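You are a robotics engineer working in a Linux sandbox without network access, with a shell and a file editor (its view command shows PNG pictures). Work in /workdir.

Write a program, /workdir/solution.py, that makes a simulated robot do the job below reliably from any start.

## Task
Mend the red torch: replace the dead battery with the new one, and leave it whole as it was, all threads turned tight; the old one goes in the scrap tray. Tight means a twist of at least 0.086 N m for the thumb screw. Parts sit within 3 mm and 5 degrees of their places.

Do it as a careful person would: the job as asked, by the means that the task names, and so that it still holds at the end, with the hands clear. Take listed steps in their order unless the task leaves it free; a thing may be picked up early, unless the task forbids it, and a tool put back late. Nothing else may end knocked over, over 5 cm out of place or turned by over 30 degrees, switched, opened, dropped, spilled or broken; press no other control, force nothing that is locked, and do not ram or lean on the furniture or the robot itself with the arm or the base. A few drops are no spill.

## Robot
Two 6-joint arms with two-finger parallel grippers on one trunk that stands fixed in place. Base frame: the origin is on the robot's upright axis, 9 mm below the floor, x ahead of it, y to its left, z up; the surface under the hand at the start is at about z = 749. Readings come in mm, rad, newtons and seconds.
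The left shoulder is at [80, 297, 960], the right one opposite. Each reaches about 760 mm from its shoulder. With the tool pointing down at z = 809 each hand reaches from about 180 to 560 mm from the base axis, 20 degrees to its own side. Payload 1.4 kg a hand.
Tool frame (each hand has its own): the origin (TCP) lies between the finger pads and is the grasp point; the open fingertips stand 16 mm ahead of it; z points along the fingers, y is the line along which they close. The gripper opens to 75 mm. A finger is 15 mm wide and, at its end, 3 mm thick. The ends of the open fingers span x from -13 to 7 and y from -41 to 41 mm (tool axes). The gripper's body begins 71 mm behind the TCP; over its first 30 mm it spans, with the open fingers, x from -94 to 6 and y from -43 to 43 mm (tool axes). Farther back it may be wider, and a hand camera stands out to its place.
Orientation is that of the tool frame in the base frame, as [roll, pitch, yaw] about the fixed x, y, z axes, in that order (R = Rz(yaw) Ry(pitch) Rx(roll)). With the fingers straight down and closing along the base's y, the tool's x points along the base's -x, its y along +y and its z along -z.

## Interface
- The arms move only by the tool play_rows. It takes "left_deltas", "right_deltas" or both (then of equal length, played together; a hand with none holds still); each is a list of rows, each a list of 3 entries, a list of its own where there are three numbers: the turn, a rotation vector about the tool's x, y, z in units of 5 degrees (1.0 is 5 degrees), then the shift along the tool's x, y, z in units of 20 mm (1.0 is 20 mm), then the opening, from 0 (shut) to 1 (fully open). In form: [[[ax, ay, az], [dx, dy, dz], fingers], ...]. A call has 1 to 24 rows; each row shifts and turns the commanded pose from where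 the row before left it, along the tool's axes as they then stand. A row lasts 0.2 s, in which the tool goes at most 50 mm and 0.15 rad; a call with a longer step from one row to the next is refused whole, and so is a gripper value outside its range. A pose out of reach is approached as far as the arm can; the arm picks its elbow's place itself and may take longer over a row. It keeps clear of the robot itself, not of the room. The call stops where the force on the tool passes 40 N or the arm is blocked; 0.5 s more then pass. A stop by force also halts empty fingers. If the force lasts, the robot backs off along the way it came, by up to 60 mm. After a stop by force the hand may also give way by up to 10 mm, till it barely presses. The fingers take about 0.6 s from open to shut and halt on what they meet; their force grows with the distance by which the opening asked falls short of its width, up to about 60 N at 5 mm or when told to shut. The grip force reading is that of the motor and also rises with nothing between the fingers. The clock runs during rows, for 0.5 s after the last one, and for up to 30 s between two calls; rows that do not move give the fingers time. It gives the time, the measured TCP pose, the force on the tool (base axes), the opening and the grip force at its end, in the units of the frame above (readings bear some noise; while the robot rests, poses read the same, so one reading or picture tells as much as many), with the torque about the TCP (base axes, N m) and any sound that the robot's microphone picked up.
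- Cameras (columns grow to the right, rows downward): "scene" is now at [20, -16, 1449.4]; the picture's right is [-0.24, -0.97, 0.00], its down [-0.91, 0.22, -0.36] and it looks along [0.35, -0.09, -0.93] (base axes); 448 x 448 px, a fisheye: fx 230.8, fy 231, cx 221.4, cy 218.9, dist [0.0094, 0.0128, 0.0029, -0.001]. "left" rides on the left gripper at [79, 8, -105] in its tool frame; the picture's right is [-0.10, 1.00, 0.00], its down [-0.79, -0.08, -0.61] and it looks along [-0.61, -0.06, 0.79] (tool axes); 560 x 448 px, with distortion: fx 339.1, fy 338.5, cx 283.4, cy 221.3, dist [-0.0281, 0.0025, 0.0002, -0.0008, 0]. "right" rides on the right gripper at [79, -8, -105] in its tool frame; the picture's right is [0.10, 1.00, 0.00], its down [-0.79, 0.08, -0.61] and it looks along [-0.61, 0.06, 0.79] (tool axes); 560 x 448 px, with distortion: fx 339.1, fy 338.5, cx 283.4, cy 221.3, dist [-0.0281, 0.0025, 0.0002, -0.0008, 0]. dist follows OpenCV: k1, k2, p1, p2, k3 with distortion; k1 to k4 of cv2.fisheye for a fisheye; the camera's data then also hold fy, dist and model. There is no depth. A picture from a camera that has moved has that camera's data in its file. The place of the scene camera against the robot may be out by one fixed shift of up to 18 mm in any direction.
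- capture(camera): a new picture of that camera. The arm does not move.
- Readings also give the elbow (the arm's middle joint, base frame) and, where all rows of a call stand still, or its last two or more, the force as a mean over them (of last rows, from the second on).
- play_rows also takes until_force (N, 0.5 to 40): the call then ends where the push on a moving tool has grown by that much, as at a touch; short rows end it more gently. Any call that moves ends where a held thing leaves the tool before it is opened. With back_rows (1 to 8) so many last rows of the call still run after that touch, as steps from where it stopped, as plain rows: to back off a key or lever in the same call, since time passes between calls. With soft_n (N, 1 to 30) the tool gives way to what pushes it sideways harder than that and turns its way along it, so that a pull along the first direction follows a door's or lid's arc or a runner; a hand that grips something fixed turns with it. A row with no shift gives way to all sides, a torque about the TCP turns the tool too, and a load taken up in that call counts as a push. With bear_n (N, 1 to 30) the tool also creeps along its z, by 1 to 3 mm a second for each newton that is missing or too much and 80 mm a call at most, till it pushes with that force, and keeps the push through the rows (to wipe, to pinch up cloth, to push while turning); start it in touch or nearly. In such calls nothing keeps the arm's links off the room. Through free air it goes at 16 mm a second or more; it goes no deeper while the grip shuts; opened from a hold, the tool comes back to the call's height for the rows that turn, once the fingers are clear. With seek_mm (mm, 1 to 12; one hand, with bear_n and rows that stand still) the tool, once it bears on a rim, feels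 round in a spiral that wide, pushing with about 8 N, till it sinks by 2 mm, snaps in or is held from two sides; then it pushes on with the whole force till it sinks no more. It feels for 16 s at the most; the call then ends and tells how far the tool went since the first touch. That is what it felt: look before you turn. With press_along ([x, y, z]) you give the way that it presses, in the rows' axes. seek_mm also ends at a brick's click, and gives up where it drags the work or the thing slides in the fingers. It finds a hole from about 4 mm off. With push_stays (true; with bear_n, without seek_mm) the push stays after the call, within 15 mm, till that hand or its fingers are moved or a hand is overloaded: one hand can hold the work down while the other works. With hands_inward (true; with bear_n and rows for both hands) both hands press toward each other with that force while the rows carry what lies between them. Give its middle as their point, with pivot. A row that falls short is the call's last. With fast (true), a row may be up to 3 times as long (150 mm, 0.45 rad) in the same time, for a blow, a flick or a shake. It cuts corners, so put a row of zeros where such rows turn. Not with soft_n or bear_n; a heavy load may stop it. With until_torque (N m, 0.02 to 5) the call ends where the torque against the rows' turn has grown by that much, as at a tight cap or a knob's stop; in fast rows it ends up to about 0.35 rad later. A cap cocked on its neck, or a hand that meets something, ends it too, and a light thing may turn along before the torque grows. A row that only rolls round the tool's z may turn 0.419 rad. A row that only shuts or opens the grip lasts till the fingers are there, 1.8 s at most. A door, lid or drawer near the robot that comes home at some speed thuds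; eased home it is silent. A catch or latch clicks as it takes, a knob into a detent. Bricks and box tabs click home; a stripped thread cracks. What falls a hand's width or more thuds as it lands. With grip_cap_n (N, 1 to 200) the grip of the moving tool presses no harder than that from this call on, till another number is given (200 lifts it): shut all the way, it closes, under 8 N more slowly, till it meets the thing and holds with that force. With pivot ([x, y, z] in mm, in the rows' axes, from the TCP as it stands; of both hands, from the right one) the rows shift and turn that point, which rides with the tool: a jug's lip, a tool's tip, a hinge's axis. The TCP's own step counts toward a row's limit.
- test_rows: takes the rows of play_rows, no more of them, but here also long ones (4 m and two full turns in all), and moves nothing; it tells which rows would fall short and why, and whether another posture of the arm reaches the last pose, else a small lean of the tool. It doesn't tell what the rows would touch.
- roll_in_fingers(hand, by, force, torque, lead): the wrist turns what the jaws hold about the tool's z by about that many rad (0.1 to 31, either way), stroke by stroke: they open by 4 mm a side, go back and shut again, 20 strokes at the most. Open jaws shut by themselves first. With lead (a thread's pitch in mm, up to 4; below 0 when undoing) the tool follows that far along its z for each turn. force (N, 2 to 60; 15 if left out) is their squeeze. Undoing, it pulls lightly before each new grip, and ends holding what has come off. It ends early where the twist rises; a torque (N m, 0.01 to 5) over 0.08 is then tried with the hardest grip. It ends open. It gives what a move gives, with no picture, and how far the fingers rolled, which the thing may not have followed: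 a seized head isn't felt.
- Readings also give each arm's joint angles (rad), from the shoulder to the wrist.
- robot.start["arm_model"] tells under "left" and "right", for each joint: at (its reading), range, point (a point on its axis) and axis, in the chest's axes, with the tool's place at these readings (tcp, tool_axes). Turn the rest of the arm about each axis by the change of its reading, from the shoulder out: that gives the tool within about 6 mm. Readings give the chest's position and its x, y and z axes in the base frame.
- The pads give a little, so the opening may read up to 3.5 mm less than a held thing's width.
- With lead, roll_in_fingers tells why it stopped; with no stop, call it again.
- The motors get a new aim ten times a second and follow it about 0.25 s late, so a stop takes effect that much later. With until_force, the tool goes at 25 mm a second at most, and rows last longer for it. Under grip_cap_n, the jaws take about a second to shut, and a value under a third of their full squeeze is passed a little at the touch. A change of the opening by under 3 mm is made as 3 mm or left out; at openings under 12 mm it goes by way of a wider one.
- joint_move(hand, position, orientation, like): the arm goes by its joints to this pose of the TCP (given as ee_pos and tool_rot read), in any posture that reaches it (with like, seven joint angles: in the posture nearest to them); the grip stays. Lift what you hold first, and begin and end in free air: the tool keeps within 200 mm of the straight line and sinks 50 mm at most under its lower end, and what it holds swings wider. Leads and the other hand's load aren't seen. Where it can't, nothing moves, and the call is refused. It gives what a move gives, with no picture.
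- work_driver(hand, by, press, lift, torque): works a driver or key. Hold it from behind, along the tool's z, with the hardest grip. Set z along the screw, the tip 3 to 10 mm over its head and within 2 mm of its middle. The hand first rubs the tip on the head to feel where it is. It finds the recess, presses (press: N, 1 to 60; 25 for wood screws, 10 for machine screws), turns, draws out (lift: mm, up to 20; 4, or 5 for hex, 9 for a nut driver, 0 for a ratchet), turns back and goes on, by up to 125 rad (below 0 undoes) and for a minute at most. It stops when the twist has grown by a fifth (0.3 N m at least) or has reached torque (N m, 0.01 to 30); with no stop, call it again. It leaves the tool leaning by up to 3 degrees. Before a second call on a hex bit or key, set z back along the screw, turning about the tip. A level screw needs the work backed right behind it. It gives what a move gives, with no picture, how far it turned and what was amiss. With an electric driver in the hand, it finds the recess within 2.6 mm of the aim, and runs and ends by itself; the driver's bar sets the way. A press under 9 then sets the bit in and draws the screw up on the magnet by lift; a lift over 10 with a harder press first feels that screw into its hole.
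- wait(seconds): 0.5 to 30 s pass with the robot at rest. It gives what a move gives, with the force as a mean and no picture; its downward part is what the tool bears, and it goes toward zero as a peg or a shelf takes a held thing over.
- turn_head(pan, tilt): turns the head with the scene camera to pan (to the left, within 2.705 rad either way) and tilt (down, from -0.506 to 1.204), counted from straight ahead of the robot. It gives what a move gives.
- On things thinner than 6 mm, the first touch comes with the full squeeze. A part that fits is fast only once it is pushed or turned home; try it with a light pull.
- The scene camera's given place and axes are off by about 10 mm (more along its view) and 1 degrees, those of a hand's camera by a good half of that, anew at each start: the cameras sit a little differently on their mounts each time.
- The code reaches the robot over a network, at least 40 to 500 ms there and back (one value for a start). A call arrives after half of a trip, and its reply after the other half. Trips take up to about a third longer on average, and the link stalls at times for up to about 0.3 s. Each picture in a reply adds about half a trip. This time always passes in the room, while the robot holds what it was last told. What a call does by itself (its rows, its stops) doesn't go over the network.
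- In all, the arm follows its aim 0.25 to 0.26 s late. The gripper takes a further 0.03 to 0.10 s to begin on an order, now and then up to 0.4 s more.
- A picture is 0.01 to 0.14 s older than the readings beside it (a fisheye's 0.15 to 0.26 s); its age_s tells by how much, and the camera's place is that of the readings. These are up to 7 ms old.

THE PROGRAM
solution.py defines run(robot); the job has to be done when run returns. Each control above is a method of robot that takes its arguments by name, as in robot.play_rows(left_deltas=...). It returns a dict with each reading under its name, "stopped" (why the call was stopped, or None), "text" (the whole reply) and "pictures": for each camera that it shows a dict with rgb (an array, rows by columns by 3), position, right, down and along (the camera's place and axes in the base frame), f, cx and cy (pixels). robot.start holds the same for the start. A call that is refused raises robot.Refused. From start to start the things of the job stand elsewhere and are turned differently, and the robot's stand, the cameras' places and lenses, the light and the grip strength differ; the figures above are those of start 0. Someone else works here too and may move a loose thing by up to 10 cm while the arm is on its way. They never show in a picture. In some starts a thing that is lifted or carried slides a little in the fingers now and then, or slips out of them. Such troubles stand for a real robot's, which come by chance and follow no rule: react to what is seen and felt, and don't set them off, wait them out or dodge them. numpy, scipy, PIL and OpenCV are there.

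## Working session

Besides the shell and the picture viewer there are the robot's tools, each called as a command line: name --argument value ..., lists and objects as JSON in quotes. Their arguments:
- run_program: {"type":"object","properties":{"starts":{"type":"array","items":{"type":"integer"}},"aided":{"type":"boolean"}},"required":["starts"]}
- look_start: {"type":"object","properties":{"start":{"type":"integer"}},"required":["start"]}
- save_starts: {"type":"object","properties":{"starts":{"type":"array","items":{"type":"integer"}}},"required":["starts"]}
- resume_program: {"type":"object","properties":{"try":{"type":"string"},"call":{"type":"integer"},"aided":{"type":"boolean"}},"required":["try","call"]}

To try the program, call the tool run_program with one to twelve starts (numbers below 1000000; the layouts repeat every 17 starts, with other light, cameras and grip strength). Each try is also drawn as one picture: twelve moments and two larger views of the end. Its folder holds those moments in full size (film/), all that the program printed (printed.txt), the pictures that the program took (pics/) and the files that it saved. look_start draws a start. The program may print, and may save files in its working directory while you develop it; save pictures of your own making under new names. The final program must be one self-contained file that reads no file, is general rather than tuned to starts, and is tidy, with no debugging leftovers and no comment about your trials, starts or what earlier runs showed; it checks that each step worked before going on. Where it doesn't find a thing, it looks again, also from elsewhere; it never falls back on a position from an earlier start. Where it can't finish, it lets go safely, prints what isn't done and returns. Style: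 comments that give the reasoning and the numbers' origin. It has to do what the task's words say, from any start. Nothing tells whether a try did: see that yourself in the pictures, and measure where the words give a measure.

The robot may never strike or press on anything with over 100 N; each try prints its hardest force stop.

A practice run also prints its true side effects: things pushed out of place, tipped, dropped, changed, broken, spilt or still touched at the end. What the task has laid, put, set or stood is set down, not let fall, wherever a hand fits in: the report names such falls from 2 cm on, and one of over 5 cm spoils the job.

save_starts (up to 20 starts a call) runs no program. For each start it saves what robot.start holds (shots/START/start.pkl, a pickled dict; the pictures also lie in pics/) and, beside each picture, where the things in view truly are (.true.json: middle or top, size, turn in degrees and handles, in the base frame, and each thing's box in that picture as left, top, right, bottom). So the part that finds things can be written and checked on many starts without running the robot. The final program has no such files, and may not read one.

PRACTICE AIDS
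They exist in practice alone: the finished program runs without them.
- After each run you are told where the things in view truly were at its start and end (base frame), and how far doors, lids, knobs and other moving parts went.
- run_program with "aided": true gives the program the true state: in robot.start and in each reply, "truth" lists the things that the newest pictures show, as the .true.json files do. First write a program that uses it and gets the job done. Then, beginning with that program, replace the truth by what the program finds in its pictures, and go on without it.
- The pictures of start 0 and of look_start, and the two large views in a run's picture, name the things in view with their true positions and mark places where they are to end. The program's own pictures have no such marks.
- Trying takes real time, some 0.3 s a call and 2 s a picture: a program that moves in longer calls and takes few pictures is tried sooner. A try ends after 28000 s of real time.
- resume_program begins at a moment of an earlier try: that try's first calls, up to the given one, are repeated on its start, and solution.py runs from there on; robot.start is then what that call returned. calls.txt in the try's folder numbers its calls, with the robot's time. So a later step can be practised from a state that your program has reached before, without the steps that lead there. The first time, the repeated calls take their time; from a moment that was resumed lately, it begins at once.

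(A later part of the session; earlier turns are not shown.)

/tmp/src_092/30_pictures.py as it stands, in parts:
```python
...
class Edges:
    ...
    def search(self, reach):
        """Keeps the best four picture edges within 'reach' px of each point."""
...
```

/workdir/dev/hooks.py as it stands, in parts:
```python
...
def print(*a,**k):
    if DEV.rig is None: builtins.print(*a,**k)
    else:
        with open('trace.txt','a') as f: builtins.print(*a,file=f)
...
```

run_program --starts '[706,707,708,709,710,711,712,713,714,715,716,717]'

```text
start 706: the program ran to its end; ended at 943 s after 639 calls; force stops 0; side effects: none; picture: runs/095_start706/film.png
truly, at the start (base frame, mm): new battery middle [558.0, -87.0, 746.0], turned 80.0 degrees; case cover middle [398.0, 102.0, 791.0], turned -51.0 degrees; grip clip middle [412.0, 160.0, 775.0], turned -51.0 degrees; thumb screw middle [323.0, 172.0, 790.0], turned -51.0 degrees; thumb screw middle [412.0, 62.0, 790.0], turned -51.0 degrees; scrap tray top [414.0, -138.0, 735.0], turned -51.0 degrees; torch body middle [398.0, 102.0, 768.0], turned -51.0 degrees; scrap tray middle [414.0, -138.0, 744.0], turned -51.0 degrees; leaflet middle [606.0, 300.0, 864.0], turned -37.0 degrees
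truly, at the end (base frame, mm): case cover middle [398.0, 102.0, 791.0], turned -51.0 degrees; grip clip middle [412.0, 159.0, 775.0], turned -51.0 degrees; thumb screw middle [322.0, 171.0, 790.0], turned -149.0 degrees; thumb screw middle [412.0, 61.0, 790.0], turned -168.0 degrees; dead battery middle [415.0, -140.0, 750.0], turned -51.0 degrees; scrap tray top [414.0, -138.0, 735.0], turned -51.0 degrees; scrap tray middle [414.0, -138.0, 744.0], turned -51.0 degrees; brown mailer right lid wing middle [154.0, 514.0, 733.0], turned to 0.0 degrees (shut 90.0, open 0.0); leaflet middle [606.0, 300.0, 864.0], turned -37.0 degrees; brown mailer tuck flap middle [154.0, 637.0, 733.0], turned to -0.0 degrees (shut 90.0, open 0.0); brown mailer lid middle [94.0, 588.0, 733.0], turned to -0.0 degrees (shut 90.0, open 0.0); leaflet middle [293.0, 769.0, 864.0], turned -51.0 degrees; brown mailer back wall middle [31.0, 537.0, 733.0], turned to -0.0 degrees (shut 90.0, open 0.0); torch body middle [398.0, 102.0, 768.0], turned -51.0 degrees; brown mailer middle [-33.0, 484.0, 733.0], turned -51.0 degrees; brown mailer left lid wing middle [34.0, 662.0, 733.0], turned to 0.0 degrees (shut 90.0, open 0.0)
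truly, parts that move: brown mailer lid turns from 90 (shut) to 0 (open) degrees: -0 at the start, -0 to -0 on the way, -0 at the end; brown mailer back wall turns from 90 (shut) to 0 (open) degrees: -0 at the start, -0 to -0 on the way, -0 at the end; brown mailer left lid wing turns from 90 (shut) to 0 (open) degrees: 0 at the start, 0 to 0 on the way, 0 at the end; brown mailer right lid wing turns from 90 (shut) to 0 (open) degrees: 0 at the start, 0 to 0 on the way, 0 at the end; brown mailer right inner wall turns from 90 (shut) to 0 (open) degrees: -0 at the start, -0 to -0 on the way, -0 at the end; brown mailer tuck flap turns from 90 (shut) to 0 (open) degrees: -0 at the start, -0 to -0 on the way, -0 at the end; brown mailer right back ear turns from 90 (shut) to 0 (open) degrees: 0 at the start, 0 to 0 on the way, 0 at the end; brown mailer front wall turns from 90 (shut) to 0 (open) degrees: 0 at the start, 0 to 0 on the way, 0 at the end
The torch is mended.

start 707: the program ran to its end; ended at 1461 s after 962 calls; force stops 0; side effects: none; picture: runs/095_start707/film.png
truly, at the start (base frame, mm): new battery middle [633.0, -301.0, 754.0], turned -145.0 degrees; case cover middle [451.0, -87.0, 798.0], turned -84.0 degrees; grip clip middle [495.0, -46.0, 782.0], turned -84.0 degrees; thumb screw middle [426.0, 13.0, 797.0], turned -84.0 degrees; thumb screw middle [441.0, -128.0, 797.0], turned -84.0 degrees; scrap tray top [333.0, -297.0, 743.0], turned -84.0 degrees; brown mailer right outer wall middle [311.0, 355.0, 740.0], turned to -0.0 degrees (shut 90.0, open 0.0); scrap tray middle [333.0, -297.0, 751.0], turned -84.0 degrees; brown mailer middle [299.0, 469.0, 740.0], turned -84.0 degrees; brown mailer right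 wall top middle [314.0, 320.0, 740.0], turned to -0.0 degrees (shut 90.0, open 0.0); brown mailer right front ear middle [228.0, 359.0, 740.0], turned to -0.0 degrees (shut 90.0, open 0.0); brown mailer right back ear middle [391.0, 376.0, 740.0], turned to 0.0 degrees (shut 90.0, open 0.0); brown mailer front wall middle [217.0, 460.0, 740.0], turned to 0.0 degrees (shut 90.0, open 0.0); brown mailer right inner wall middle [318.0, 286.0, 740.0], turned to -0.0 degrees (shut 90.0, open 0.0); brown mailer back wall middle [382.0, 478.0, 740.0], turned to -0.0 degrees (shut 90.0, open 0.0); brown mailer right lid wing middle [472.0, 392.0, 740.0], turned to 0.0 degrees (shut 90.0, open 0.0)
truly, at the end (base frame, mm): case cover middle [450.0, -87.0, 798.0], turned -84.0 degrees; grip clip middle [494.0, -46.0, 782.0], turned -84.0 degrees; thumb screw middle [425.0, 13.0, 797.0], turned -154.0 degrees; thumb screw middle [440.0, -128.0, 797.0], turned -169.0 degrees; dead battery middle [330.0, -300.0, 758.0], turned -84.0 degrees; scrap tray top [333.0, -297.0, 743.0], turned -84.0 degrees; scrap tray middle [333.0, -297.0, 751.0], turned -84.0 degrees; brown mailer right outer wall middle [311.0, 355.0, 740.0], turned to -0.0 degrees (shut 90.0, open 0.0); brown mailer middle [299.0, 469.0, 740.0], turned -84.0 degrees; brown mailer right back ear middle [391.0, 376.0, 740.0], turned to 0.0 degrees (shut 90.0, open 0.0); brown mailer right wall top middle [314.0, 320.0, 740.0], turned to -0.0 degrees (shut 90.0, open 0.0); brown mailer right front ear middle [228.0, 359.0, 740.0], turned to -0.0 degrees (shut 90.0, open 0.0); brown mailer back wall middle [382.0, 478.0, 740.0], turned to -0.0 degrees (shut 90.0, open 0.0); brown mailer front wall middle [217.0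, 460.0, 740.0], turned to 0.0 degrees (shut 90.0, open 0.0); brown mailer right inner wall middle [318.0, 286.0, 740.0], turned to -0.0 degrees (shut 90.0, open 0.0); brown mailer right lid wing middle [472.0, 392.0, 740.0], turned to 0.0 degrees (shut 90.0, open 0.0)
truly, parts that move: brown mailer right outer wall turns from 90 (shut) to 0 (open) degrees: -0 at the start, -0 to -0 on the way, -0 at the end; brown mailer right wall top turns from 90 (shut) to 0 (open) degrees: -0 at the start, -0 to -0 on the way, -0 at the end; brown mailer right front ear turns from 90 (shut) to 0 (open) degrees: -0 at the start, -0 to -0 on the way, -0 at the end; brown mailer right back ear turns from 90 (shut) to 0 (open) degrees: 0 at the start, 0 to 0 on the way, 0 at the end; brown mailer front wall turns from 90 (shut) to 0 (open) degrees: 0 at the start, 0 to 0 on the way, 0 at the end; brown mailer right inner wall turns from 90 (shut) to 0 (open) degrees: -0 at the start, -0 to -0 on the way, -0 at the end; brown mailer back wall turns from 90 (shut) to 0 (open) degrees: -0 at the start, -0 to -0 on the way, -0 at the end; brown mailer right lid wing turns from 90 (shut) to 0 (open) degrees: 0 at the start, 0 to 0 on the way, 0 at the end
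Trying to snap the handle's clip on: the clip doesn't snap on.
Trying to snap the handle's clip on: the clip doesn't snap on.
Trying to snap the handle's clip on: the clip doesn't snap on.
Trying to snap the handle's clip on: the clip doesn't snap on.
The torch is mended.

start 708: the program ran to its end; ended at 1135 s after 702 calls; force stops 0; side effects: none; picture: runs/095_start708/film.png
truly, at the start (base frame, mm): new battery middle [648.0, 62.0, 749.0], turned 60.0 degrees; case cover middle [479.0, 146.0, 794.0], turned -50.0 degrees; grip clip middle [492.0, 204.0, 778.0], turned -50.0 degrees; thumb screw middle [403.0, 215.0, 793.0], turned -50.0 degrees; scrap tray top [496.0, -94.0, 738.0], turned -50.0 degrees; torch body middle [479.0, 146.0, 771.0], turned -50.0 degrees; brown mailer right inner wall middle [161.0, 383.0, 736.0], turned to -0.0 degrees (shut 90.0, open 0.0); scrap tray middle [496.0, -94.0, 747.0], turned -50.0 degrees; brown mailer right back ear middle [172.0, 498.0, 736.0], turned to 0.0 degrees (shut 90.0, open 0.0); brown mailer right lid wing middle [232.0, 556.0, 736.0], turned to 0.0 degrees (shut 90.0, open 0.0); leaflet middle [668.0, 395.0, 867.0], turned -45.0 degrees
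truly, at the end (base frame, mm): case cover middle [478.0, 146.0, 794.0], turned -50.0 degrees; grip clip middle [492.0, 204.0, 778.0], turned -50.0 degrees; thumb screw middle [493.0, 106.0, 793.0], turned -53.0 degrees; dead battery middle [495.0, -95.0, 753.0], turned -51.0 degrees; scrap tray top [496.0, -94.0, 738.0], turned -50.0 degrees; brown mailer right inner wall middle [161.0, 383.0, 736.0], turned to -0.0 degrees (shut 90.0, open 0.0); brown mailer right back ear middle [172.0, 498.0, 736.0], turned to 0.0 degrees (shut 90.0, open 0.0); brown mailer right lid wing middle [232.0, 556.0, 736.0], turned to 0.0 degrees (shut 90.0, open 0.0); brown mailer lid middle [171.0, 630.0, 736.0], turned to -0.0 degrees (shut 90.0, open 0.0); brown mailer back wall middle [108.0, 578.0, 736.0], turned to -0.0 degrees (shut 90.0, open 0.0); brown mailer tuck flap middle [231.0, 679.0, 736.0], turned to -0.0 degrees (shut 90.0, open 0.0); brown mailer middle [44.0, 525.0, 736.0], turned -50.0 degrees; scrap tray middle [496.0, -94.0, 747.0], turned -50.0 degrees; leaflet middle [668.0, 395.0, 867.0], turned -45.0 degrees; brown mailer front wall middle [-19.0, 472.0, 736.0], turned to 0.0 degrees (shut 90.0, open 0.0); torch body middle [479.0, 146.0, 771.0], turned -50.0 degrees
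truly, parts that move: brown mailer right inner wall turns from 90 (shut) to 0 (open) degrees: -0 at the start, -0 to -0 on the way, -0 at the end; brown mailer right back ear turns from 90 (shut) to 0 (open) degrees: 0 at the start, 0 to 0 on the way, 0 at the end; brown mailer right lid wing turns from 90 (shut) to 0 (open) degrees: 0 at the start, 0 to 0 on the way, 0 at the end; brown mailer lid turns from 90 (shut) to 0 (open) degrees: -0 at the start, -0 to -0 on the way, -0 at the end; brown mailer back wall turns from 90 (shut) to 0 (open) degrees: -0 at the start, -0 to -0 on the way, -0 at the end; brown mailer tuck flap turns from 90 (shut) to 0 (open) degrees: -0 at the start, -0 to -0 on the way, -0 at the end; brown mailer front wall turns from 90 (shut) to 0 (open) degrees: 0 at the start, 0 to 0 on the way, 0 at the end; brown mailer right outer wall turns from 90 (shut) to 0 (open) degrees: -0 at the start, -0 to -0 on the way, -0 at the end
The torch is mended.

start 709: the program ran to its end; ended at 1362 s after 807 calls; force stops 0; side effects: none; picture: runs/095_start709/film.png
truly, at the start (base frame, mm): new battery middle [689.0, -47.0, 758.0], turned 102.0 degrees; case cover middle [491.0, 65.0, 802.0], turned -46.0 degrees; grip clip middle [500.0, 124.0, 786.0], turned -46.0 degrees; thumb screw middle [410.0, 128.0, 801.0], turned -46.0 degrees; scrap tray top [528.0, -173.0, 747.0], turned -46.0 degrees; brown mailer right inner wall middle [156.0, 276.0, 744.0], turned to -0.0 degrees (shut 90.0, open 0.0); torch body middle [491.0, 65.0, 779.0], turned -46.0 degrees; scrap tray middle [528.0, -173.0, 755.0], turned -46.0 degrees; brown mailer right lid wing middle [212.0, 454.0, 744.0], turned to 0.0 degrees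 (shut 90.0, open 0.0); brown mailer back wall middle [87.0, 466.0, 744.0], turned to -0.0 degrees (shut 90.0, open 0.0)
truly, at the end (base frame, mm): case cover middle [491.0, 66.0, 802.0], turned -46.0 degrees; grip clip middle [500.0, 124.0, 786.0], turned -46.0 degrees; thumb screw middle [508.0, 26.0, 801.0], turned -51.0 degrees; dead battery middle [535.0, -180.0, 762.0], turned -46.0 degrees; scrap tray top [528.0, -173.0, 747.0], turned -46.0 degrees; brown mailer right lid wing middle [212.0, 454.0, 744.0], turned to 0.0 degrees (shut 90.0, open 0.0); brown mailer tuck flap middle [201.0, 577.0, 744.0], turned to -0.0 degrees (shut 90.0, open 0.0); brown mailer lid middle [146.0, 523.0, 744.0], turned to -0.0 degrees (shut 90.0, open 0.0); brown mailer right inner wall middle [156.0, 276.0, 744.0], turned to -0.0 degrees (shut 90.0, open 0.0); brown mailer back wall middle [87.0, 466.0, 744.0], turned to -0.0 degrees (shut 90.0, open 0.0); leaflet middle [328.0, 720.0, 875.0], turned -46.0 degrees; brown mailer left lid wing middle [79.0, 591.0, 744.0], turned to 0.0 degrees (shut 90.0, open 0.0); brown mailer left back ear middle [15.0, 539.0, 744.0], turned to 0.0 degrees (shut 90.0, open 0.0); scrap tray middle [528.0, -173.0, 755.0], turned -46.0 degrees; brown mailer left outer wall middle [-52.0, 491.0, 744.0], turned to -0.0 degrees (shut 90.0, open 0.0)
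truly, parts that move: brown mailer right inner wall turns from 90 (shut) to 0 (open) degrees: -0 at the start, -0 to -0 on the way, -0 at the end; brown mailer right lid wing turns from 90 (shut) to 0 (open) degrees: 0 at the start, 0 to 0 on the way, 0 at the end; brown mailer back wall turns from 90 (shut) to 0 (open) degrees: -0 at the start, -0 to -0 on the way, -0 at the end; brown mailer tuck flap turns from 90 (shut) to 0 (open) degrees: -0 at the start, -0 to -0 on the way, -0 at the end; brown mailer lid turns from 90 (shut) to 0 (open) degrees: -0 at the start, -0 to -0 on the way, -0 at the end; brown mailer left lid wing turns from 90 (shut) to 0 (open) degrees: 0 at the start, 0 to 0 on the way, 0 at the end; brown mailer left back ear turns from 90 (shut) to 0 (open) degrees: 0 at the start, 0 to 0 on the way, 0 at the end; brown mailer left outer wall turns from 90 (shut) to 0 (open) degrees: -0 at the start, -0 to -0 on the way, -0 at the end
Trying to snap the handle's clip on: the clip doesn't snap on.
The torch is mended.

start 710: the program ran to its end; ended at 1003 s after 755 calls; force stops 0; side effects: none; picture: runs/095_start710/film.png
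truly, at the start (base frame, mm): new battery middle [717.0, 6.0, 760.0], turned 4.0 degrees; case cover middle [478.0, 69.0, 804.0], turned -42.0 degrees; grip clip middle [483.0, 128.0, 788.0], turned -42.0 degrees; thumb screw middle [392.0, 126.0, 803.0], turned -42.0 degrees; scrap tray top [532.0, -166.0, 749.0], turned -42.0 degrees; torch body middle [478.0, 69.0, 782.0], turned -42.0 degrees; scrap tray middle [532.0, -166.0, 757.0], turned -42.0 degrees; brown mailer right lid wing middle [171.0, 437.0, 746.0], turned to 0.0 degrees (shut 90.0, open 0.0)
truly, at the end (base frame, mm): case cover middle [478.0, 69.0, 804.0], turned -41.0 degrees; grip clip middle [482.0, 128.0, 788.0], turned -42.0 degrees; thumb screw middle [392.0, 126.0, 803.0], turned -175.0 degrees; thumb screw middle [498.0, 31.0, 803.0], turned -45.0 degrees; dead battery middle [527.0, -167.0, 764.0], turned -41.0 degrees; scrap tray top [532.0, -166.0, 749.0], turned -42.0 degrees; brown mailer right lid wing middle [171.0, 437.0, 746.0], turned to 0.0 degrees (shut 90.0, open 0.0); brown mailer tuck flap middle [152.0, 558.0, 746.0], turned to -0.0 degrees (shut 90.0, open 0.0); brown mailer lid middle [100.0, 500.0, 746.0], turned to -0.0 degrees (shut 90.0, open 0.0); leaflet middle [267.0, 710.0, 878.0], turned -42.0 degrees; scrap tray middle [532.0, -166.0, 757.0], turned -42.0 degrees
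truly, parts that move: brown mailer right lid wing turns from 90 (shut) to 0 (open) degrees: 0 at the start, 0 to 0 on the way, 0 at the end; brown mailer tuck flap turns from 90 (shut) to 0 (open) degrees: -0 at the start, -0 to -0 on the way, -0 at the end; brown mailer lid turns from 90 (shut) to 0 (open) degrees: -0 at the start, -0 to -0 on the way, -0 at the end; brown mailer right inner wall turns from 90 (shut) to 0 (open) degrees: -0 at the start, -0 to -0 on the way, -0 at the end; brown mailer right wall top turns from 90 (shut) to 0 (open) degrees: -0 at the start, -0 to -0 on the way, -0 at the end; brown mailer right back ear turns from 90 (shut) to 0 (open) degrees: 0 at the start, 0 to 0 on the way, 0 at the end; brown mailer back wall turns from 90 (shut) to 0 (open) degrees: -0 at the start, -0 to -0 on the way, -0 at the end; brown mailer right outer wall turns from 90 (shut) to 0 (open) degrees: -0 at the start, -0 to -0 on the way, -0 at the end
The torch is mended.

start 711: the program ran to its end; ended at 1190 s after 670 calls; force stops 0; side effects: none; picture: runs/095_start711/film.png
truly, at the start (base frame, mm): new battery middle [608.0, -30.0, 749.0], turned 146.0 degrees; case cover middle [401.0, 120.0, 794.0], turned -42.0 degrees; grip clip middle [407.0, 180.0, 778.0], turned -42.0 degrees; thumb screw middle [316.0, 178.0, 793.0], turned -42.0 degrees; thumb screw middle [421.0, 83.0, 793.0], turned -42.0 degrees; scrap tray top [453.0, -115.0, 738.0], turned -42.0 degrees; scrap tray middle [453.0, -115.0, 747.0], turned -42.0 degrees; torch body middle [401.0, 120.0, 771.0], turned -42.0 degrees; leaflet middle [631.0, 258.0, 867.0], turned -27.0 degrees
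truly, at the end (base frame, mm): case cover middle [402.0, 120.0, 794.0], turned -42.0 degrees; grip clip middle [407.0, 179.0, 778.0], turned -42.0 degrees; thumb screw middle [421.0, 82.0, 793.0], turned -162.0 degrees; dead battery middle [454.0, -115.0, 753.0], turned -42.0 degrees; scrap tray top [453.0, -115.0, 738.0], turned -42.0 degrees; scrap tray middle [453.0, -115.0, 747.0], turned -42.0 degrees; leaflet middle [631.0, 258.0, 867.0], turned -27.0 degrees; torch body middle [402.0, 120.0, 771.0], turned -42.0 degrees; brown mailer tuck flap middle [80.0, 613.0, 736.0], turned to -0.0 degrees (shut 90.0, open 0.0); brown mailer lid middle [28.0, 555.0, 736.0], turned to -0.0 degrees (shut 90.0, open 0.0); leaflet middle [197.0, 764.0, 867.0], turned -42.0 degrees; brown mailer back wall middle [-27.0, 495.0, 736.0], turned to -0.0 degrees (shut 90.0, open 0.0)
truly, parts that move: brown mailer tuck flap turns from 90 (shut) to 0 (open) degrees: -0 at the start, -0 to -0 on the way, -0 at the end; brown mailer lid turns from 90 (shut) to 0 (open) degrees: -0 at the start, -0 to -0 on the way, -0 at the end; brown mailer back wall turns from 90 (shut) to 0 (open) degrees: -0 at the start, -0 to -0 on the way, -0 at the end; brown mailer right lid wing turns from 90 (shut) to 0 (open) degrees: 0 at the start, 0 to 0 on the way, 0 at the end; brown mailer right inner wall turns from 90 (shut) to 0 (open) degrees: -0 at the start, -0 to -0 on the way, -0 at the end; brown mailer front wall turns from 90 (shut) to 0 (open) degrees: 0 at the start, 0 to 0 on the way, 0 at the end; brown mailer left lid wing turns from 90 (shut) to 0 (open) degrees: 0 at the start, 0 to 0 on the way, 0 at the end; brown mailer right wall top turns from 90 (shut) to 0 (open) degrees: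 -0 at the start, -0 to -0 on the way, -0 at the end
Trying to fit the new battery: the right arm stopped in row 7 (right hand): the held thing left the tool; the commanded pose is now the measured one.
The torch is mended.

start 712: the program ran to its end; ended at 1076 s after 773 calls; force stops 0; side effects: none; picture: runs/095_start712/film.png
truly, at the start (base frame, mm): new battery middle [661.0, -97.0, 756.0], turned -56.0 degrees; case cover middle [505.0, 65.0, 801.0], turned -39.0 degrees; grip clip middle [507.0, 125.0, 785.0], turned -39.0 degrees; thumb screw middle [417.0, 118.0, 800.0], turned -39.0 degrees; scrap tray top [570.0, -167.0, 745.0], turned -39.0 degrees; brown mailer right lid wing middle [182.0, 418.0, 743.0], turned to 0.0 degrees (shut 90.0, open 0.0); brown mailer tuck flap middle [156.0, 538.0, 743.0], turned to -0.0 degrees (shut 90.0, open 0.0); leaflet middle [265.0, 696.0, 874.0], turned -39.0 degrees; brown mailer lid middle [108.0, 478.0, 743.0], turned to -0.0 degrees (shut 90.0, open 0.0); brown mailer left lid wing middle [34.0, 538.0, 743.0], turned to 0.0 degrees (shut 90.0, open 0.0); torch body middle [505.0, 65.0, 778.0], turned -39.0 degrees; brown mailer right inner wall middle [147.0, 235.0, 743.0], turned to -0.0 degrees (shut 90.0, open 0.0); scrap tray middle [570.0, -167.0, 754.0], turned -39.0 degrees; brown mailer left outer wall middle [-85.0, 422.0, 743.0], turned to -0.0 degrees (shut 90.0, open 0.0); brown mailer front wall middle [-48.0, 286.0, 743.0], turned to 0.0 degrees (shut 90.0, open 0.0); brown mailer left wall top middle [-112.0, 444.0, 743.0], turned to -0.0 degrees (shut 90.0, open 0.0)
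truly, at the end (base frame, mm): case cover middle [505.0, 65.0, 801.0], turned -39.0 degrees; grip clip middle [507.0, 125.0, 785.0], turned -39.0 degrees; thumb screw middle [527.0, 29.0, 800.0], turned -17.0 degrees; dead battery middle [570.0, -172.0, 760.0], turned -39.0 degrees; scrap tray top [570.0, -167.0, 745.0], turned -39.0 degrees; brown mailer right lid wing middle [182.0, 418.0, 743.0], turned to 0.0 degrees (shut 90.0, open 0.0); brown mailer tuck flap middle [156.0, 538.0, 743.0], turned to -0.0 degrees (shut 90.0, open 0.0); leaflet middle [265.0, 696.0, 874.0], turned -39.0 degrees; brown mailer lid middle [108.0, 478.0, 743.0], turned to -0.0 degrees (shut 90.0, open 0.0); brown mailer right inner wall middle [147.0, 235.0, 743.0], turned to -0.0 degrees (shut 90.0, open 0.0); brown mailer left lid wing middle [34.0, 538.0, 743.0], turned to 0.0 degrees (shut 90.0, open 0.0); scrap tray middle [570.0, -167.0, 754.0], turned -39.0 degrees
truly, parts that move: brown mailer right lid wing turns from 90 (shut) to 0 (open) degrees: 0 at the start, 0 to 0 on the way, 0 at the end; brown mailer tuck flap turns from 90 (shut) to 0 (open) degrees: -0 at the start, -0 to -0 on the way, -0 at the end; brown mailer lid turns from 90 (shut) to 0 (open) degrees: -0 at the start, -0 to -0 on the way, -0 at the end; brown mailer left lid wing turns from 90 (shut) to 0 (open) degrees: 0 at the start, 0 to 0 on the way, 0 at the end; brown mailer right inner wall turns from 90 (shut) to 0 (open) degrees: -0 at the start, -0 to -0 on the way, -0 at the end; brown mailer left outer wall turns from 90 (shut) to 0 (open) degrees: -0 at the start, -0 to -0 on the way, -0 at the end; brown mailer front wall turns from 90 (shut) to 0 (open) degrees: 0 at the start, 0 to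 0 on the way, 0 at the end; brown mailer left wall top turns from 90 (shut) to 0 (open) degrees: -0 at the start, -0 to -0 on the way, -0 at the end
The torch is mended.

start 713: the program ran to its end; ended at 1070 s after 654 calls; force stops 0; side effects: none; picture: runs/095_start713/film.png
truly, at the start (base frame, mm): new battery middle [642.0, 160.0, 746.0], turned 121.0 degrees; case cover middle [450.0, 148.0, 790.0], turned -38.0 degrees; grip clip middle [452.0, 208.0, 774.0], turned -38.0 degrees; thumb screw middle [361.0, 200.0, 789.0], turned -38.0 degrees; scrap tray top [518.0, -83.0, 735.0], turned -38.0 degrees; torch body middle [450.0, 148.0, 768.0], turned -38.0 degrees; scrap tray middle [518.0, -83.0, 743.0], turned -38.0 degrees; leaflet middle [612.0, 400.0, 864.0], turned -42.0 degrees
truly, at the end (base frame, mm): case cover middle [449.0, 148.0, 790.0], turned -38.0 degrees; grip clip middle [451.0, 208.0, 774.0], turned -38.0 degrees; thumb screw middle [361.0, 200.0, 789.0], turned -169.0 degrees; thumb screw middle [472.0, 112.0, 789.0], turned -70.0 degrees; dead battery middle [520.0, -83.0, 750.0], turned -38.0 degrees; scrap tray top [518.0, -83.0, 735.0], turned -38.0 degrees; leaflet middle [612.0, 400.0, 864.0], turned -42.0 degrees; brown mailer lid middle [47.0, 556.0, 732.0], turned to -0.0 degrees (shut 90.0, open 0.0); torch body middle [450.0, 148.0, 768.0], turned -38.0 degrees; brown mailer back wall middle [-3.0, 492.0, 732.0], turned to -0.0 degrees (shut 90.0, open 0.0); leaflet middle [201.0, 776.0, 864.0], turned -38.0 degrees; brown mailer middle [-54.0, 427.0, 732.0], turned -38.0 degrees
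truly, parts that move: brown mailer tuck flap turns from 90 (shut) to 0 (open) degrees: -0 at the start, -0 to -0 on the way, -0 at the end; brown mailer lid turns from 90 (shut) to 0 (open) degrees: -0 at the start, -0 to -0 on the way, -0 at the end; brown mailer back wall turns from 90 (shut) to 0 (open) degrees: -0 at the start, -0 to -0 on the way, -0 at the end; brown mailer right lid wing turns from 90 (shut) to 0 (open) degrees: 0 at the start, 0 to 0 on the way, 0 at the end; brown mailer right inner wall turns from 90 (shut) to 0 (open) degrees: -0 at the start, -0 to -0 on the way, -0 at the end; brown mailer right wall top turns from 90 (shut) to 0 (open) degrees: -0 at the start, -0 to -0 on the way, -0 at the end; brown mailer right outer wall turns from 90 (shut) to 0 (open) degrees: -0 at the start, -0 to -0 on the way, -0 at the end; brown mailer right back ear turns from 90 (shut) to 0 (open) degrees: 0 at the start, 0 to 0 on the way, 0 at the end
The torch is mended.

start 714: the program ran to its end; ended at 988 s after 642 calls; force stops 0; side effects: none; picture: runs/095_start714/film.png
truly, at the start (base frame, mm): new battery middle [593.0, -122.0, 759.0], turned -117.0 degrees; case cover middle [435.0, 94.0, 804.0], turned -51.0 degrees; grip clip middle [449.0, 152.0, 788.0], turned -51.0 degrees; thumb screw middle [360.0, 163.0, 803.0], turned -51.0 degrees; thumb screw middle [450.0, 54.0, 803.0], turned -51.0 degrees; scrap tray top [452.0, -146.0, 748.0], turned -51.0 degrees; torch body middle [435.0, 94.0, 781.0], turned -51.0 degrees; scrap tray middle [452.0, -146.0, 757.0], turned -51.0 degrees; leaflet middle [687.0, 265.0, 877.0], turned -57.0 degrees
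truly, at the end (base frame, mm): case cover middle [435.0, 94.0, 804.0], turned -51.0 degrees; grip clip middle [449.0, 152.0, 788.0], turned -51.0 degrees; thumb screw middle [449.0, 54.0, 803.0], turned -59.0 degrees; dead battery middle [453.0, -147.0, 763.0], turned -50.0 degrees; scrap tray top [452.0, -146.0, 748.0], turned -51.0 degrees; brown mailer right lid wing middle [189.0, 505.0, 746.0], turned to 0.0 degrees (shut 90.0, open 0.0); scrap tray middle [452.0, -146.0, 757.0], turned -51.0 degrees; brown mailer lid middle [129.0, 578.0, 746.0], turned to -0.0 degrees (shut 90.0, open 0.0); brown mailer tuck flap middle [189.0, 628.0, 746.0], turned to -0.0 degrees (shut 90.0, open 0.0); brown mailer back wall middle [66.0, 527.0, 746.0], turned to -0.0 degrees (shut 90.0, open 0.0); leaflet middle [327.0, 760.0, 877.0], turned -51.0 degrees; brown mailer middle [2.0, 474.0, 746.0], turned -51.0 degrees; brown mailer left lid wing middle [69.0, 652.0, 746.0], turned to 0.0 degrees (shut 90.0, open 0.0); brown mailer left back ear middle [0.0, 605.0, 746.0], turned to 0.0 degrees (shut 90.0, open 0.0); torch body middle [435.0, 94.0, 781.0], turned -51.0 degrees; leaflet middle [687.0, 265.0, 877.0], turned -57.0 degrees
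truly, parts that move: brown mailer lid turns from 90 (shut) to 0 (open) degrees: -0 at the start, -0 to -0 on the way, -0 at the end; brown mailer tuck flap turns from 90 (shut) to 0 (open) degrees: -0 at the start, -0 to -0 on the way, -0 at the end; brown mailer back wall turns from 90 (shut) to 0 (open) degrees: -0 at the start, -0 to -0 on the way, -0 at the end; brown mailer left lid wing turns from 90 (shut) to 0 (open) degrees: 0 at the start, 0 to 0 on the way, 0 at the end; brown mailer left back ear turns from 90 (shut) to 0 (open) degrees: 0 at the start, 0 to 0 on the way, 0 at the end; brown mailer right lid wing turns from 90 (shut) to 0 (open) degrees: 0 at the start, 0 to 0 on the way, 0 at the end; brown mailer right back ear turns from 90 (shut) to 0 (open) degrees: 0 at the start, 0 to 0 on the way, 0 at the end; brown mailer right inner wall turns from 90 (shut) to 0 (open) degrees: -0 at the start, -0 to -0 on the way, -0 at the end
The torch is mended.

start 715: the program ran to its end; ended at 949 s after 666 calls; force stops 0; side effects: none; picture: runs/095_start715/film.png
truly, at the start (base frame, mm): new battery middle [636.0, 26.0, 751.0], turned -160.0 degrees; case cover middle [467.0, 171.0, 796.0], turned -47.0 degrees; grip clip middle [477.0, 230.0, 780.0], turned -47.0 degrees; thumb screw middle [387.0, 235.0, 795.0], turned -47.0 degrees; thumb screw middle [484.0, 132.0, 795.0], turned -47.0 degrees; scrap tray top [500.0, -67.0, 740.0], turned -47.0 degrees; torch body middle [467.0, 171.0, 773.0], turned -47.0 degrees; scrap tray middle [500.0, -67.0, 749.0], turned -47.0 degrees; leaflet middle [627.0, 430.0, 869.0], turned -44.0 degrees; brown mailer right lid wing middle [195.0, 565.0, 738.0], turned to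 0.0 degrees (shut 90.0, open 0.0)
truly, at the end (base frame, mm): case cover middle [467.0, 171.0, 796.0], turned -47.0 degrees; grip clip middle [477.0, 230.0, 780.0], turned -47.0 degrees; thumb screw middle [387.0, 236.0, 795.0], turned -179.0 degrees; thumb screw middle [483.0, 132.0, 795.0], turned -41.0 degrees; dead battery middle [498.0, -63.0, 756.0], turned -47.0 degrees; scrap tray top [500.0, -67.0, 740.0], turned -47.0 degrees; brown mailer right lid wing middle [195.0, 565.0, 738.0], turned to 0.0 degrees (shut 90.0, open 0.0); brown mailer right back ear middle [139.0, 503.0, 738.0], turned to 0.0 degrees (shut 90.0, open 0.0); leaflet middle [627.0, 430.0, 869.0], turned -44.0 degrees; brown mailer lid middle [130.0, 635.0, 738.0], turned to -0.0 degrees (shut 90.0, open 0.0); scrap tray middle [500.0, -67.0, 749.0], turned -47.0 degrees; brown mailer back wall middle [70.0, 579.0, 738.0], turned to -0.0 degrees (shut 90.0, open 0.0); brown mailer tuck flap middle [186.0, 688.0, 738.0], turned to -0.0 degrees (shut 90.0, open 0.0); torch body middle [467.0, 171.0, 773.0], turned -47.0 degrees; brown mailer middle [10.0, 522.0, 738.0], turned -47.0 degrees; leaflet middle [315.0, 829.0, 869.0], turned -47.0 degrees
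truly, parts that move: brown mailer right lid wing turns from 90 (shut) to 0 (open) degrees: 0 at the start, 0 to 0 on the way, 0 at the end; brown mailer lid turns from 90 (shut) to 0 (open) degrees: -0 at the start, -0 to -0 on the way, -0 at the end; brown mailer back wall turns from 90 (shut) to 0 (open) degrees: -0 at the start, -0 to -0 on the way, -0 at the end; brown mailer left lid wing turns from 90 (shut) to 0 (open) degrees: 0 at the start, 0 to 0 on the way, 0 at the end; brown mailer right inner wall turns from 90 (shut) to 0 (open) degrees: -0 at the start, -0 to -0 on the way, -0 at the end; brown mailer right back ear turns from 90 (shut) to 0 (open) degrees: 0 at the start, 0 to 0 on the way, 0 at the end; brown mailer tuck flap turns from 90 (shut) to 0 (open) degrees: -0 at the start, -0 to -0 on the way, -0 at the end; brown mailer right wall top turns from 90 (shut) to 0 (open) degrees: -0 at the start, -0 to -0 on the way, -0 at the end
The torch is mended.

start 716: the program ran to its end; ended at 1315 s after 799 calls; force stops 0; side effects: none; picture: runs/095_start716/film.png
truly, at the start (base frame, mm): new battery middle [685.0, -13.0, 756.0], turned -2.0 degrees; case cover middle [500.0, 73.0, 801.0], turned -41.0 degrees; grip clip middle [504.0, 133.0, 785.0], turned -41.0 degrees; thumb screw middle [414.0, 130.0, 800.0], turned -41.0 degrees; thumb screw middle [520.0, 36.0, 800.0], turned -41.0 degrees; scrap tray top [555.0, -161.0, 745.0], turned -41.0 degrees; torch body middle [500.0, 73.0, 778.0], turned -41.0 degrees; scrap tray middle [555.0, -161.0, 754.0], turned -41.0 degrees; leaflet middle [707.0, 242.0, 874.0], turned -51.0 degrees
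truly, at the end (base frame, mm): case cover middle [499.0, 74.0, 801.0], turned -41.0 degrees; grip clip middle [504.0, 133.0, 785.0], turned -42.0 degrees; thumb screw middle [520.0, 36.0, 800.0], turned -50.0 degrees; dead battery middle [556.0, -164.0, 760.0], turned -41.0 degrees; scrap tray top [555.0, -161.0, 745.0], turned -41.0 degrees; brown mailer right lid wing middle [191.0, 439.0, 743.0], turned to 0.0 degrees (shut 90.0, open 0.0); brown mailer tuck flap middle [171.0, 561.0, 743.0], turned to -0.0 degrees (shut 90.0, open 0.0); brown mailer lid middle [119.0, 502.0, 743.0], turned to -0.0 degrees (shut 90.0, open 0.0); leaflet middle [285.0, 714.0, 874.0], turned -41.0 degrees; brown mailer left lid wing middle [48.0, 565.0, 743.0], turned to 0.0 degrees (shut 90.0, open 0.0); brown mailer left back ear middle [-12.0, 508.0, 743.0], turned to 0.0 degrees (shut 90.0, open 0.0); scrap tray middle [555.0, -161.0, 754.0], turned -41.0 degrees; brown mailer front wall middle [-44.0, 317.0, 743.0], turned to 0.0 degrees (shut 90.0, open 0.0); brown mailer left outer wall middle [-75.0, 455.0, 743.0], turned to -0.0 degrees (shut 90.0, open 0.0)
truly, parts that move: brown mailer tuck flap turns from 90 (shut) to 0 (open) degrees: -0 at the start, -0 to -0 on the way, -0 at the end; brown mailer lid turns from 90 (shut) to 0 (open) degrees: -0 at the start, -0 to -0 on the way, -0 at the end; brown mailer left lid wing turns from 90 (shut) to 0 (open) degrees: 0 at the start, 0 to 0 on the way, 0 at the end; brown mailer left back ear turns from 90 (shut) to 0 (open) degrees: 0 at the start, 0 to 0 on the way, 0 at the end; brown mailer front wall turns from 90 (shut) to 0 (open) degrees: 0 at the start, 0 to 0 on the way, 0 at the end; brown mailer right inner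 wall turns from 90 (shut) to 0 (open) degrees: -0 at the start, -0 to -0 on the way, -0 at the end; brown mailer right back ear turns from 90 (shut) to 0 (open) degrees: 0 at the start, 0 to 0 on the way, 0 at the end; brown mailer right lid wing turns from 90 (shut) to 0 (open) degrees: 0 at the start, 0 to 0 on the way, 0 at the end
The torch is mended.

start 717: the program ran to its end; ended at 945 s after 640 calls; force stops 0; side effects: none; picture: runs/095_start717/film.png
truly, at the start (base frame, mm): new battery middle [609.0, 179.0, 758.0], turned -48.0 degrees; case cover middle [464.0, 163.0, 802.0], turned -42.0 degrees; grip clip middle [469.0, 223.0, 786.0], turned -42.0 degrees; thumb screw middle [378.0, 220.0, 801.0], turned -42.0 degrees; thumb screw middle [484.0, 126.0, 801.0], turned -42.0 degrees; scrap tray top [517.0, -71.0, 747.0], turned -42.0 degrees; brown mailer right lid wing middle [158.0, 532.0, 744.0], turned to 0.0 degrees (shut 90.0, open 0.0); brown mailer lid middle [87.0, 596.0, 744.0], turned to -0.0 degrees (shut 90.0, open 0.0); brown mailer tuck flap middle [139.0, 653.0, 744.0], turned to -0.0 degrees (shut 90.0, open 0.0); brown mailer back wall middle [33.0, 535.0, 744.0], turned to -0.0 degrees (shut 90.0, open 0.0); scrap tray middle [517.0, -71.0, 755.0], turned -42.0 degrees; leaflet middle [255.0, 805.0, 875.0], turned -42.0 degrees; torch body middle [464.0, 163.0, 780.0], turned -42.0 degrees; brown mailer middle [-23.0, 473.0, 744.0], turned -42.0 degrees; brown mailer left lid wing middle [16.0, 659.0, 744.0], turned to 0.0 degrees (shut 90.0, open 0.0); brown mailer left back ear middle [-45.0, 602.0, 744.0], turned to 0.0 degrees (shut 90.0, open 0.0)
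truly, at the end (base frame, mm): case cover middle [463.0, 163.0, 802.0], turned -42.0 degrees; grip clip middle [468.0, 223.0, 786.0], turned -41.0 degrees; thumb screw middle [483.0, 126.0, 801.0], turned -34.0 degrees; dead battery middle [514.0, -72.0, 762.0], turned -42.0 degrees; scrap tray top [517.0, -71.0, 747.0], turned -42.0 degrees; brown mailer right lid wing middle [158.0, 532.0, 744.0], turned to 0.0 degrees (shut 90.0, open 0.0); brown mailer lid middle [87.0, 596.0, 744.0], turned to -0.0 degrees (shut 90.0, open 0.0); brown mailer tuck flap middle [139.0, 653.0, 744.0], turned to -0.0 degrees (shut 90.0, open 0.0); torch body middle [463.0, 163.0, 780.0], turned -42.0 degrees; brown mailer back wall middle [33.0, 535.0, 744.0], turned to -0.0 degrees (shut 90.0, open 0.0); brown mailer middle [-23.0, 473.0, 744.0], turned -42.0 degrees; leaflet middle [255.0, 805.0, 875.0], turned -42.0 degrees; scrap tray middle [517.0, -71.0, 755.0], turned -42.0 degrees; leaflet middle [713.0, 353.0, 875.0], turned -41.0 degrees
truly, parts that move: brown mailer right lid wing turns from 90 (shut) to 0 (open) degrees: 0 at the start, 0 to 0 on the way, 0 at the end; brown mailer lid turns from 90 (shut) to 0 (open) degrees: -0 at the start, -0 to -0 on the way, -0 at the end; brown mailer tuck flap turns from 90 (shut) to 0 (open) degrees: -0 at the start, -0 to -0 on the way, -0 at the end; brown mailer back wall turns from 90 (shut) to 0 (open) degrees: -0 at the start, -0 to -0 on the way, -0 at the end; brown mailer left lid wing turns from 90 (shut) to 0 (open) degrees: 0 at the start, 0 to 0 on the way, 0 at the end; brown mailer left back ear turns from 90 (shut) to 0 (open) degrees: 0 at the start, 0 to 0 on the way, 0 at the end; brown mailer right inner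 wall turns from 90 (shut) to 0 (open) degrees: -0 at the start, -0 to -0 on the way, -0 at the end; brown mailer right wall top turns from 90 (shut) to 0 (open) degrees: -0 at the start, -0 to -0 on the way, -0 at the end
The torch is mended.
```

```bash
cd /workdir; ls runs/095_start707; wc -l runs/095_start707/calls.txt; grep -n -i -E "snap|pop|thud" runs/095_start707/calls.txt | cut -c1-200 | head -20; sed -n 470,476p runs/095_start707/calls.txt | cut -c1-300; ls runs/095_start707/pics | wc -l; grep -c "clip doesn" runs/0[6-9]*/trace.txt | grep -v ":0"
```

```text
calls.txt
film
film.png
pics
printed.txt
solution.py
962 runs/095_start707/calls.txt
470 701.2 s play_rows
471 703.1 s play_rows
472 704.8 s play_rows
473 706.3 s play_rows
474 707.8 s play_rows
475 709.1 s play_rows
476 710.6 s play_rows
346
runs/064_start117/trace.txt:4
runs/072_start109/trace.txt:1
runs/086_start606/trace.txt:1
```

```bash
cd /workdir && ls runs/095_start707/pics | sed -n '1,6p;200,204p'; awk '$4!="play_rows"{printf "%s:%s ", $1, substr($4,1,1)}' runs/095_start707/calls.txt | cut -c1-1500; echo; cat dev/ends.py
```

```text
000_left.json
000_left.png
000_right.json
000_right.png
000_scene.json
000_scene.png
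465_left.png
467_left.json
467_left.png
475_left.json
475_left.png
1:c 2:c 3:c 4:c 6:c 8:c 10:c 13:c 15:c 17:c 20:c 22:c 24:c 26:c 32:c 38:c 44:c 51:c 57:c 63:c 69:c 74:c 81:c 86:c 89:c 93:c 104:c 108:c 110:c 118:c 123:c 129:c 134:c 139:c 144:c 152:c 158:c 162:c 165:c 170:c 178:c 180:c 182:c 191:c 192:c 194:c 200:c 202:c 204:c 212:c 213:c 215:c 221:c 223:c 225:c 236:c 238:c 244:c 246:c 248:c 252:c 254:c 263:c 264:c 269:c 275:c 278:c 280:c 285:c 286:c 292:c 294:c 296:c 302:c 308:c 311:c 313:c 318:c 323:c 337:c 349:c 351:c 353:c 358:c 362:c 374:c 376:c 386:c 388:c 390:c 396:c 401:c 415:c 417:c 419:c 426:c 430:c 444:c 446:c 448:c 450:c 457:c 459:c 479:c 494:j 495:j 498:c 500:c 502:c 511:c 513:c 527:c 543:j 544:j 547:c 549:c 551:c 559:c 561:c 575:c 591:j 592:j 595:c 597:c 599:c 605:c 607:c 630:c 646:j 647:j 650:c 652:c 654:c 660:c 662:c 676:c 688:c 691:c 693:c 698:c 701:c 712:c 715:c 717:c 721:c 725:c 736:c 739:c 741:c 749:c 760:c 765:c 777:c 785:c 793:c 806:c 812:c 819:c 825:c 836:c 841:c 849:c 860:c 863:c 865:c 871:c 877:c 885:c 891:c 898:c 903:c 909:c 915:c 921:c 927:c 940:c 942:c 957:c 960:j 961:j 

"""montage per try: the last picture that shows the battery in the open torch with the keeper on, and the last picture"""
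import sys,glob,cv2,numpy as np,re
tiles=[]
for d in sorted(glob.glob(f'runs/{sys.argv[1]}_start*')):
    fs=sorted(glob.glob(d+'/pics/*_left.png'),key=lambda f:int(re.search(r'(\d+)_left',f)[1]))
    def yellow(f):
        h=cv2.cvtColor(cv2.imread(f),cv2.COLOR_BGR2HSV)[60:330,190:370];return ((h[...,0]>18)&(h[...,0]<34)&(h[...,1]>150)&(h[...,2]>80)).sum()
    y=[yellow(f) for f in fs];k=max(i for i,v in enumerate(y) if v>1200 and i<0.8*len(fs))
    a=cv2.imread(fs[k])[30:330,180:380];b=cv2.imread(fs[-1])[0:400,147:413]
    t=np.hstack([cv2.resize(a,(180,270)),cv2.resize(b,(180,270))]);cv2.putText(t,d[-3:],(3,16),0,0.6,(255,255,0),2);tiles.append(t)
while len(tiles)%4: tiles.append(0*tiles[0])
cv2.imwrite('/tmp/ends.png',np.vstack([np.hstack(tiles[i:i+4]) for i in range(0,len(tiles),4)]))
```

```bash
cd /workdir && ls runs/095_start707/pics/*.png | xargs -n1 basename | sed 's/.png//' | sort -n | tr '\n' ' ' | sed 's/_left/l/g;s/_right/r/g'; python3 - <<'E'
import glob,cv2,numpy as np,re
d='/workdir/runs/095_start707'
fs=sorted([f for f in glob.glob(d+'/pics/*.png') if '000_' not in f],key=lambda f:int(re.search(r'(\d+)_[lrs]\w+.png',f)[1]))
caps=[int(l.split()[0]) for l in open(d+'/calls.txt') if 'capture' in l]
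print(len(fs),len(caps))
m=dict(zip(caps,fs))
T=[]
for c in (444,446,448,450,457,459,479,498,500,502,511,513,527,547,549,575,595,630,650,688):
    im=cv2.resize(cv2.imread(m[c]),(300,240),interpolation=cv2.INTER_AREA);cv2.putText(im,f'{c} {m[c][-9:-4]}',(3,16),0,0.6,(255,255,0),2);T.append(im)
cv2.imwrite('/tmp/a.png',np.vstack([np.hstack(T[i:i+5]) for i in range(0,20,5)]))
E
```

```text
000l 000r 000_scene 001l 002r 003l 004r 007r 009r 012r 016l 019l 021l 025r 028r 031r 033r 040r 048r 056r 064r 072r 080r 087r 094r 102r 108r 112r 116r 128r 133l 136l 145l 150l 157l 163l 169l 175l 183l 190l 195l 198l 203l 212l 214l 216l 226l 227l 229l 236l 238l 240l 249l 250l 252l 258l 261l 263l 274l 277l 283l 285l 287l 292r 294r 303l 304l 310l 316l 319r 321r 327r 328r 334r 336r 338r 345r 351r 355l 357l 362l 367l 382l 394l 397l 399l 404l 408l 420l 422l 433l 435l 437l 443l 449l 463l 465l 467l 475l 479l 493l 496l 498l 500l 507r 509r 530l 550l 552l 554l 564r 566r 580l 601l 603l 605l 613r 615r 630l 651l 653l 655l 661r 663r 687l 707l 709l 711l 718r 720r 734l 747l 750r 752r 757r 760r 771r 774l 776l 780l 784l 796l 799r 801r 809r 820r 825r 838r 846r 854r 867r 873r 881r 887r 898r 903r 911r 922r 926l 928l 934l 940l 948l 954l 961l 967l 973l 979l 985l 991l 1004l 1006l 1022l 170 170
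```

View /tmp/a.png

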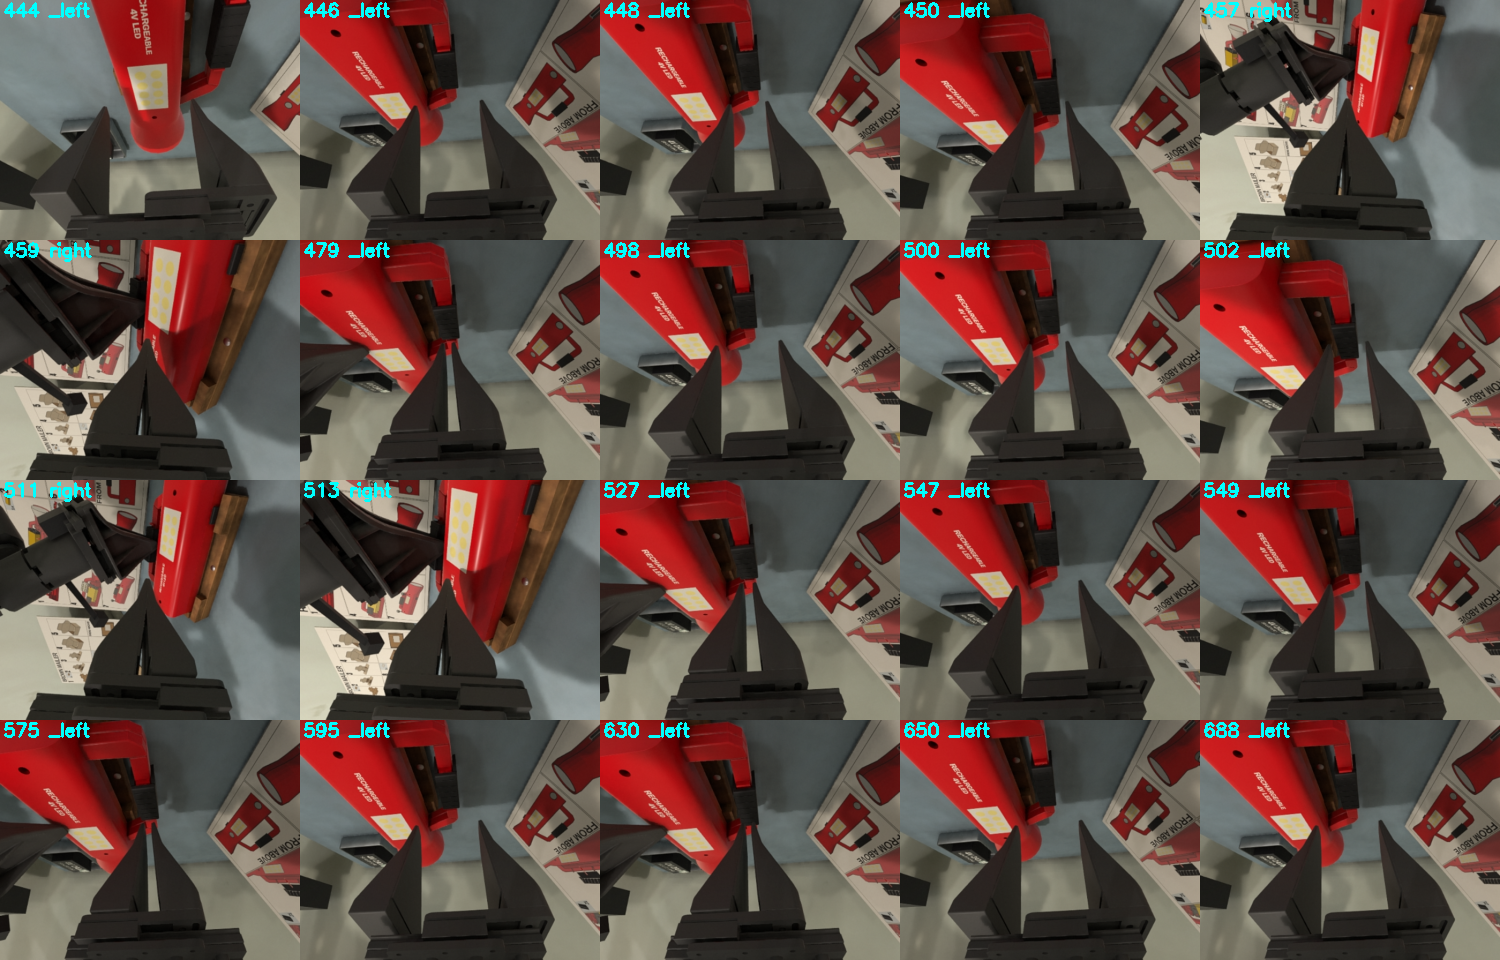

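```bash
cd /workdir && python3 - <<'E'
import glob,cv2,numpy as np,re
d='/workdir/runs/095_start707'
fs=sorted([f for f in glob.glob(d+'/pics/*.png') if '000_' not in f],key=lambda f:int(re.search(r'(\d+)_[lrs]\w+.png',f)[1]))
caps=[int(l.split()[0]) for l in open(d+'/calls.txt') if 'capture' in l]
m=dict(zip(caps,fs))
T=[]
for c in (446,498,547,595,650,688,479,527,575,630,676,450):
    im=cv2.imread(m[c])[30:220,220:350];im=np.uint8(255*(im/255.)**0.55)
    im=cv2.resize(im,(260,380),interpolation=cv2.INTER_CUBIC);cv2.putText(im,f'{c}',(3,16),0,0.6,(255,255,0),2);T.append(im)
cv2.imwrite('/tmp/a.png',np.vstack([np.hstack(T[i:i+6]) for i in range(0,12,6)]))
E
grep -n "SNAP" runs/086_start606/trace.txt | sed -n 11,15p;  grep -n "SNAP" runs/094_start656/trace.txt | sed -n 11,13p
```

```text
513:== SNAP 383 trouble (676 s)
592:== SNAP 435 11 cover back (885 s)
637:== SNAP 474 trouble (1139 s)
687:== SNAP 518 12 handle's clip on (1375 s)
724:== SNAP 544 13 front screw back (1407 s)
617:== SNAP 471 11 cover back (797 s)
662:== SNAP 511 12 handle's clip on (984 s)
701:== SNAP 539 13 front screw back (1016 s)
```

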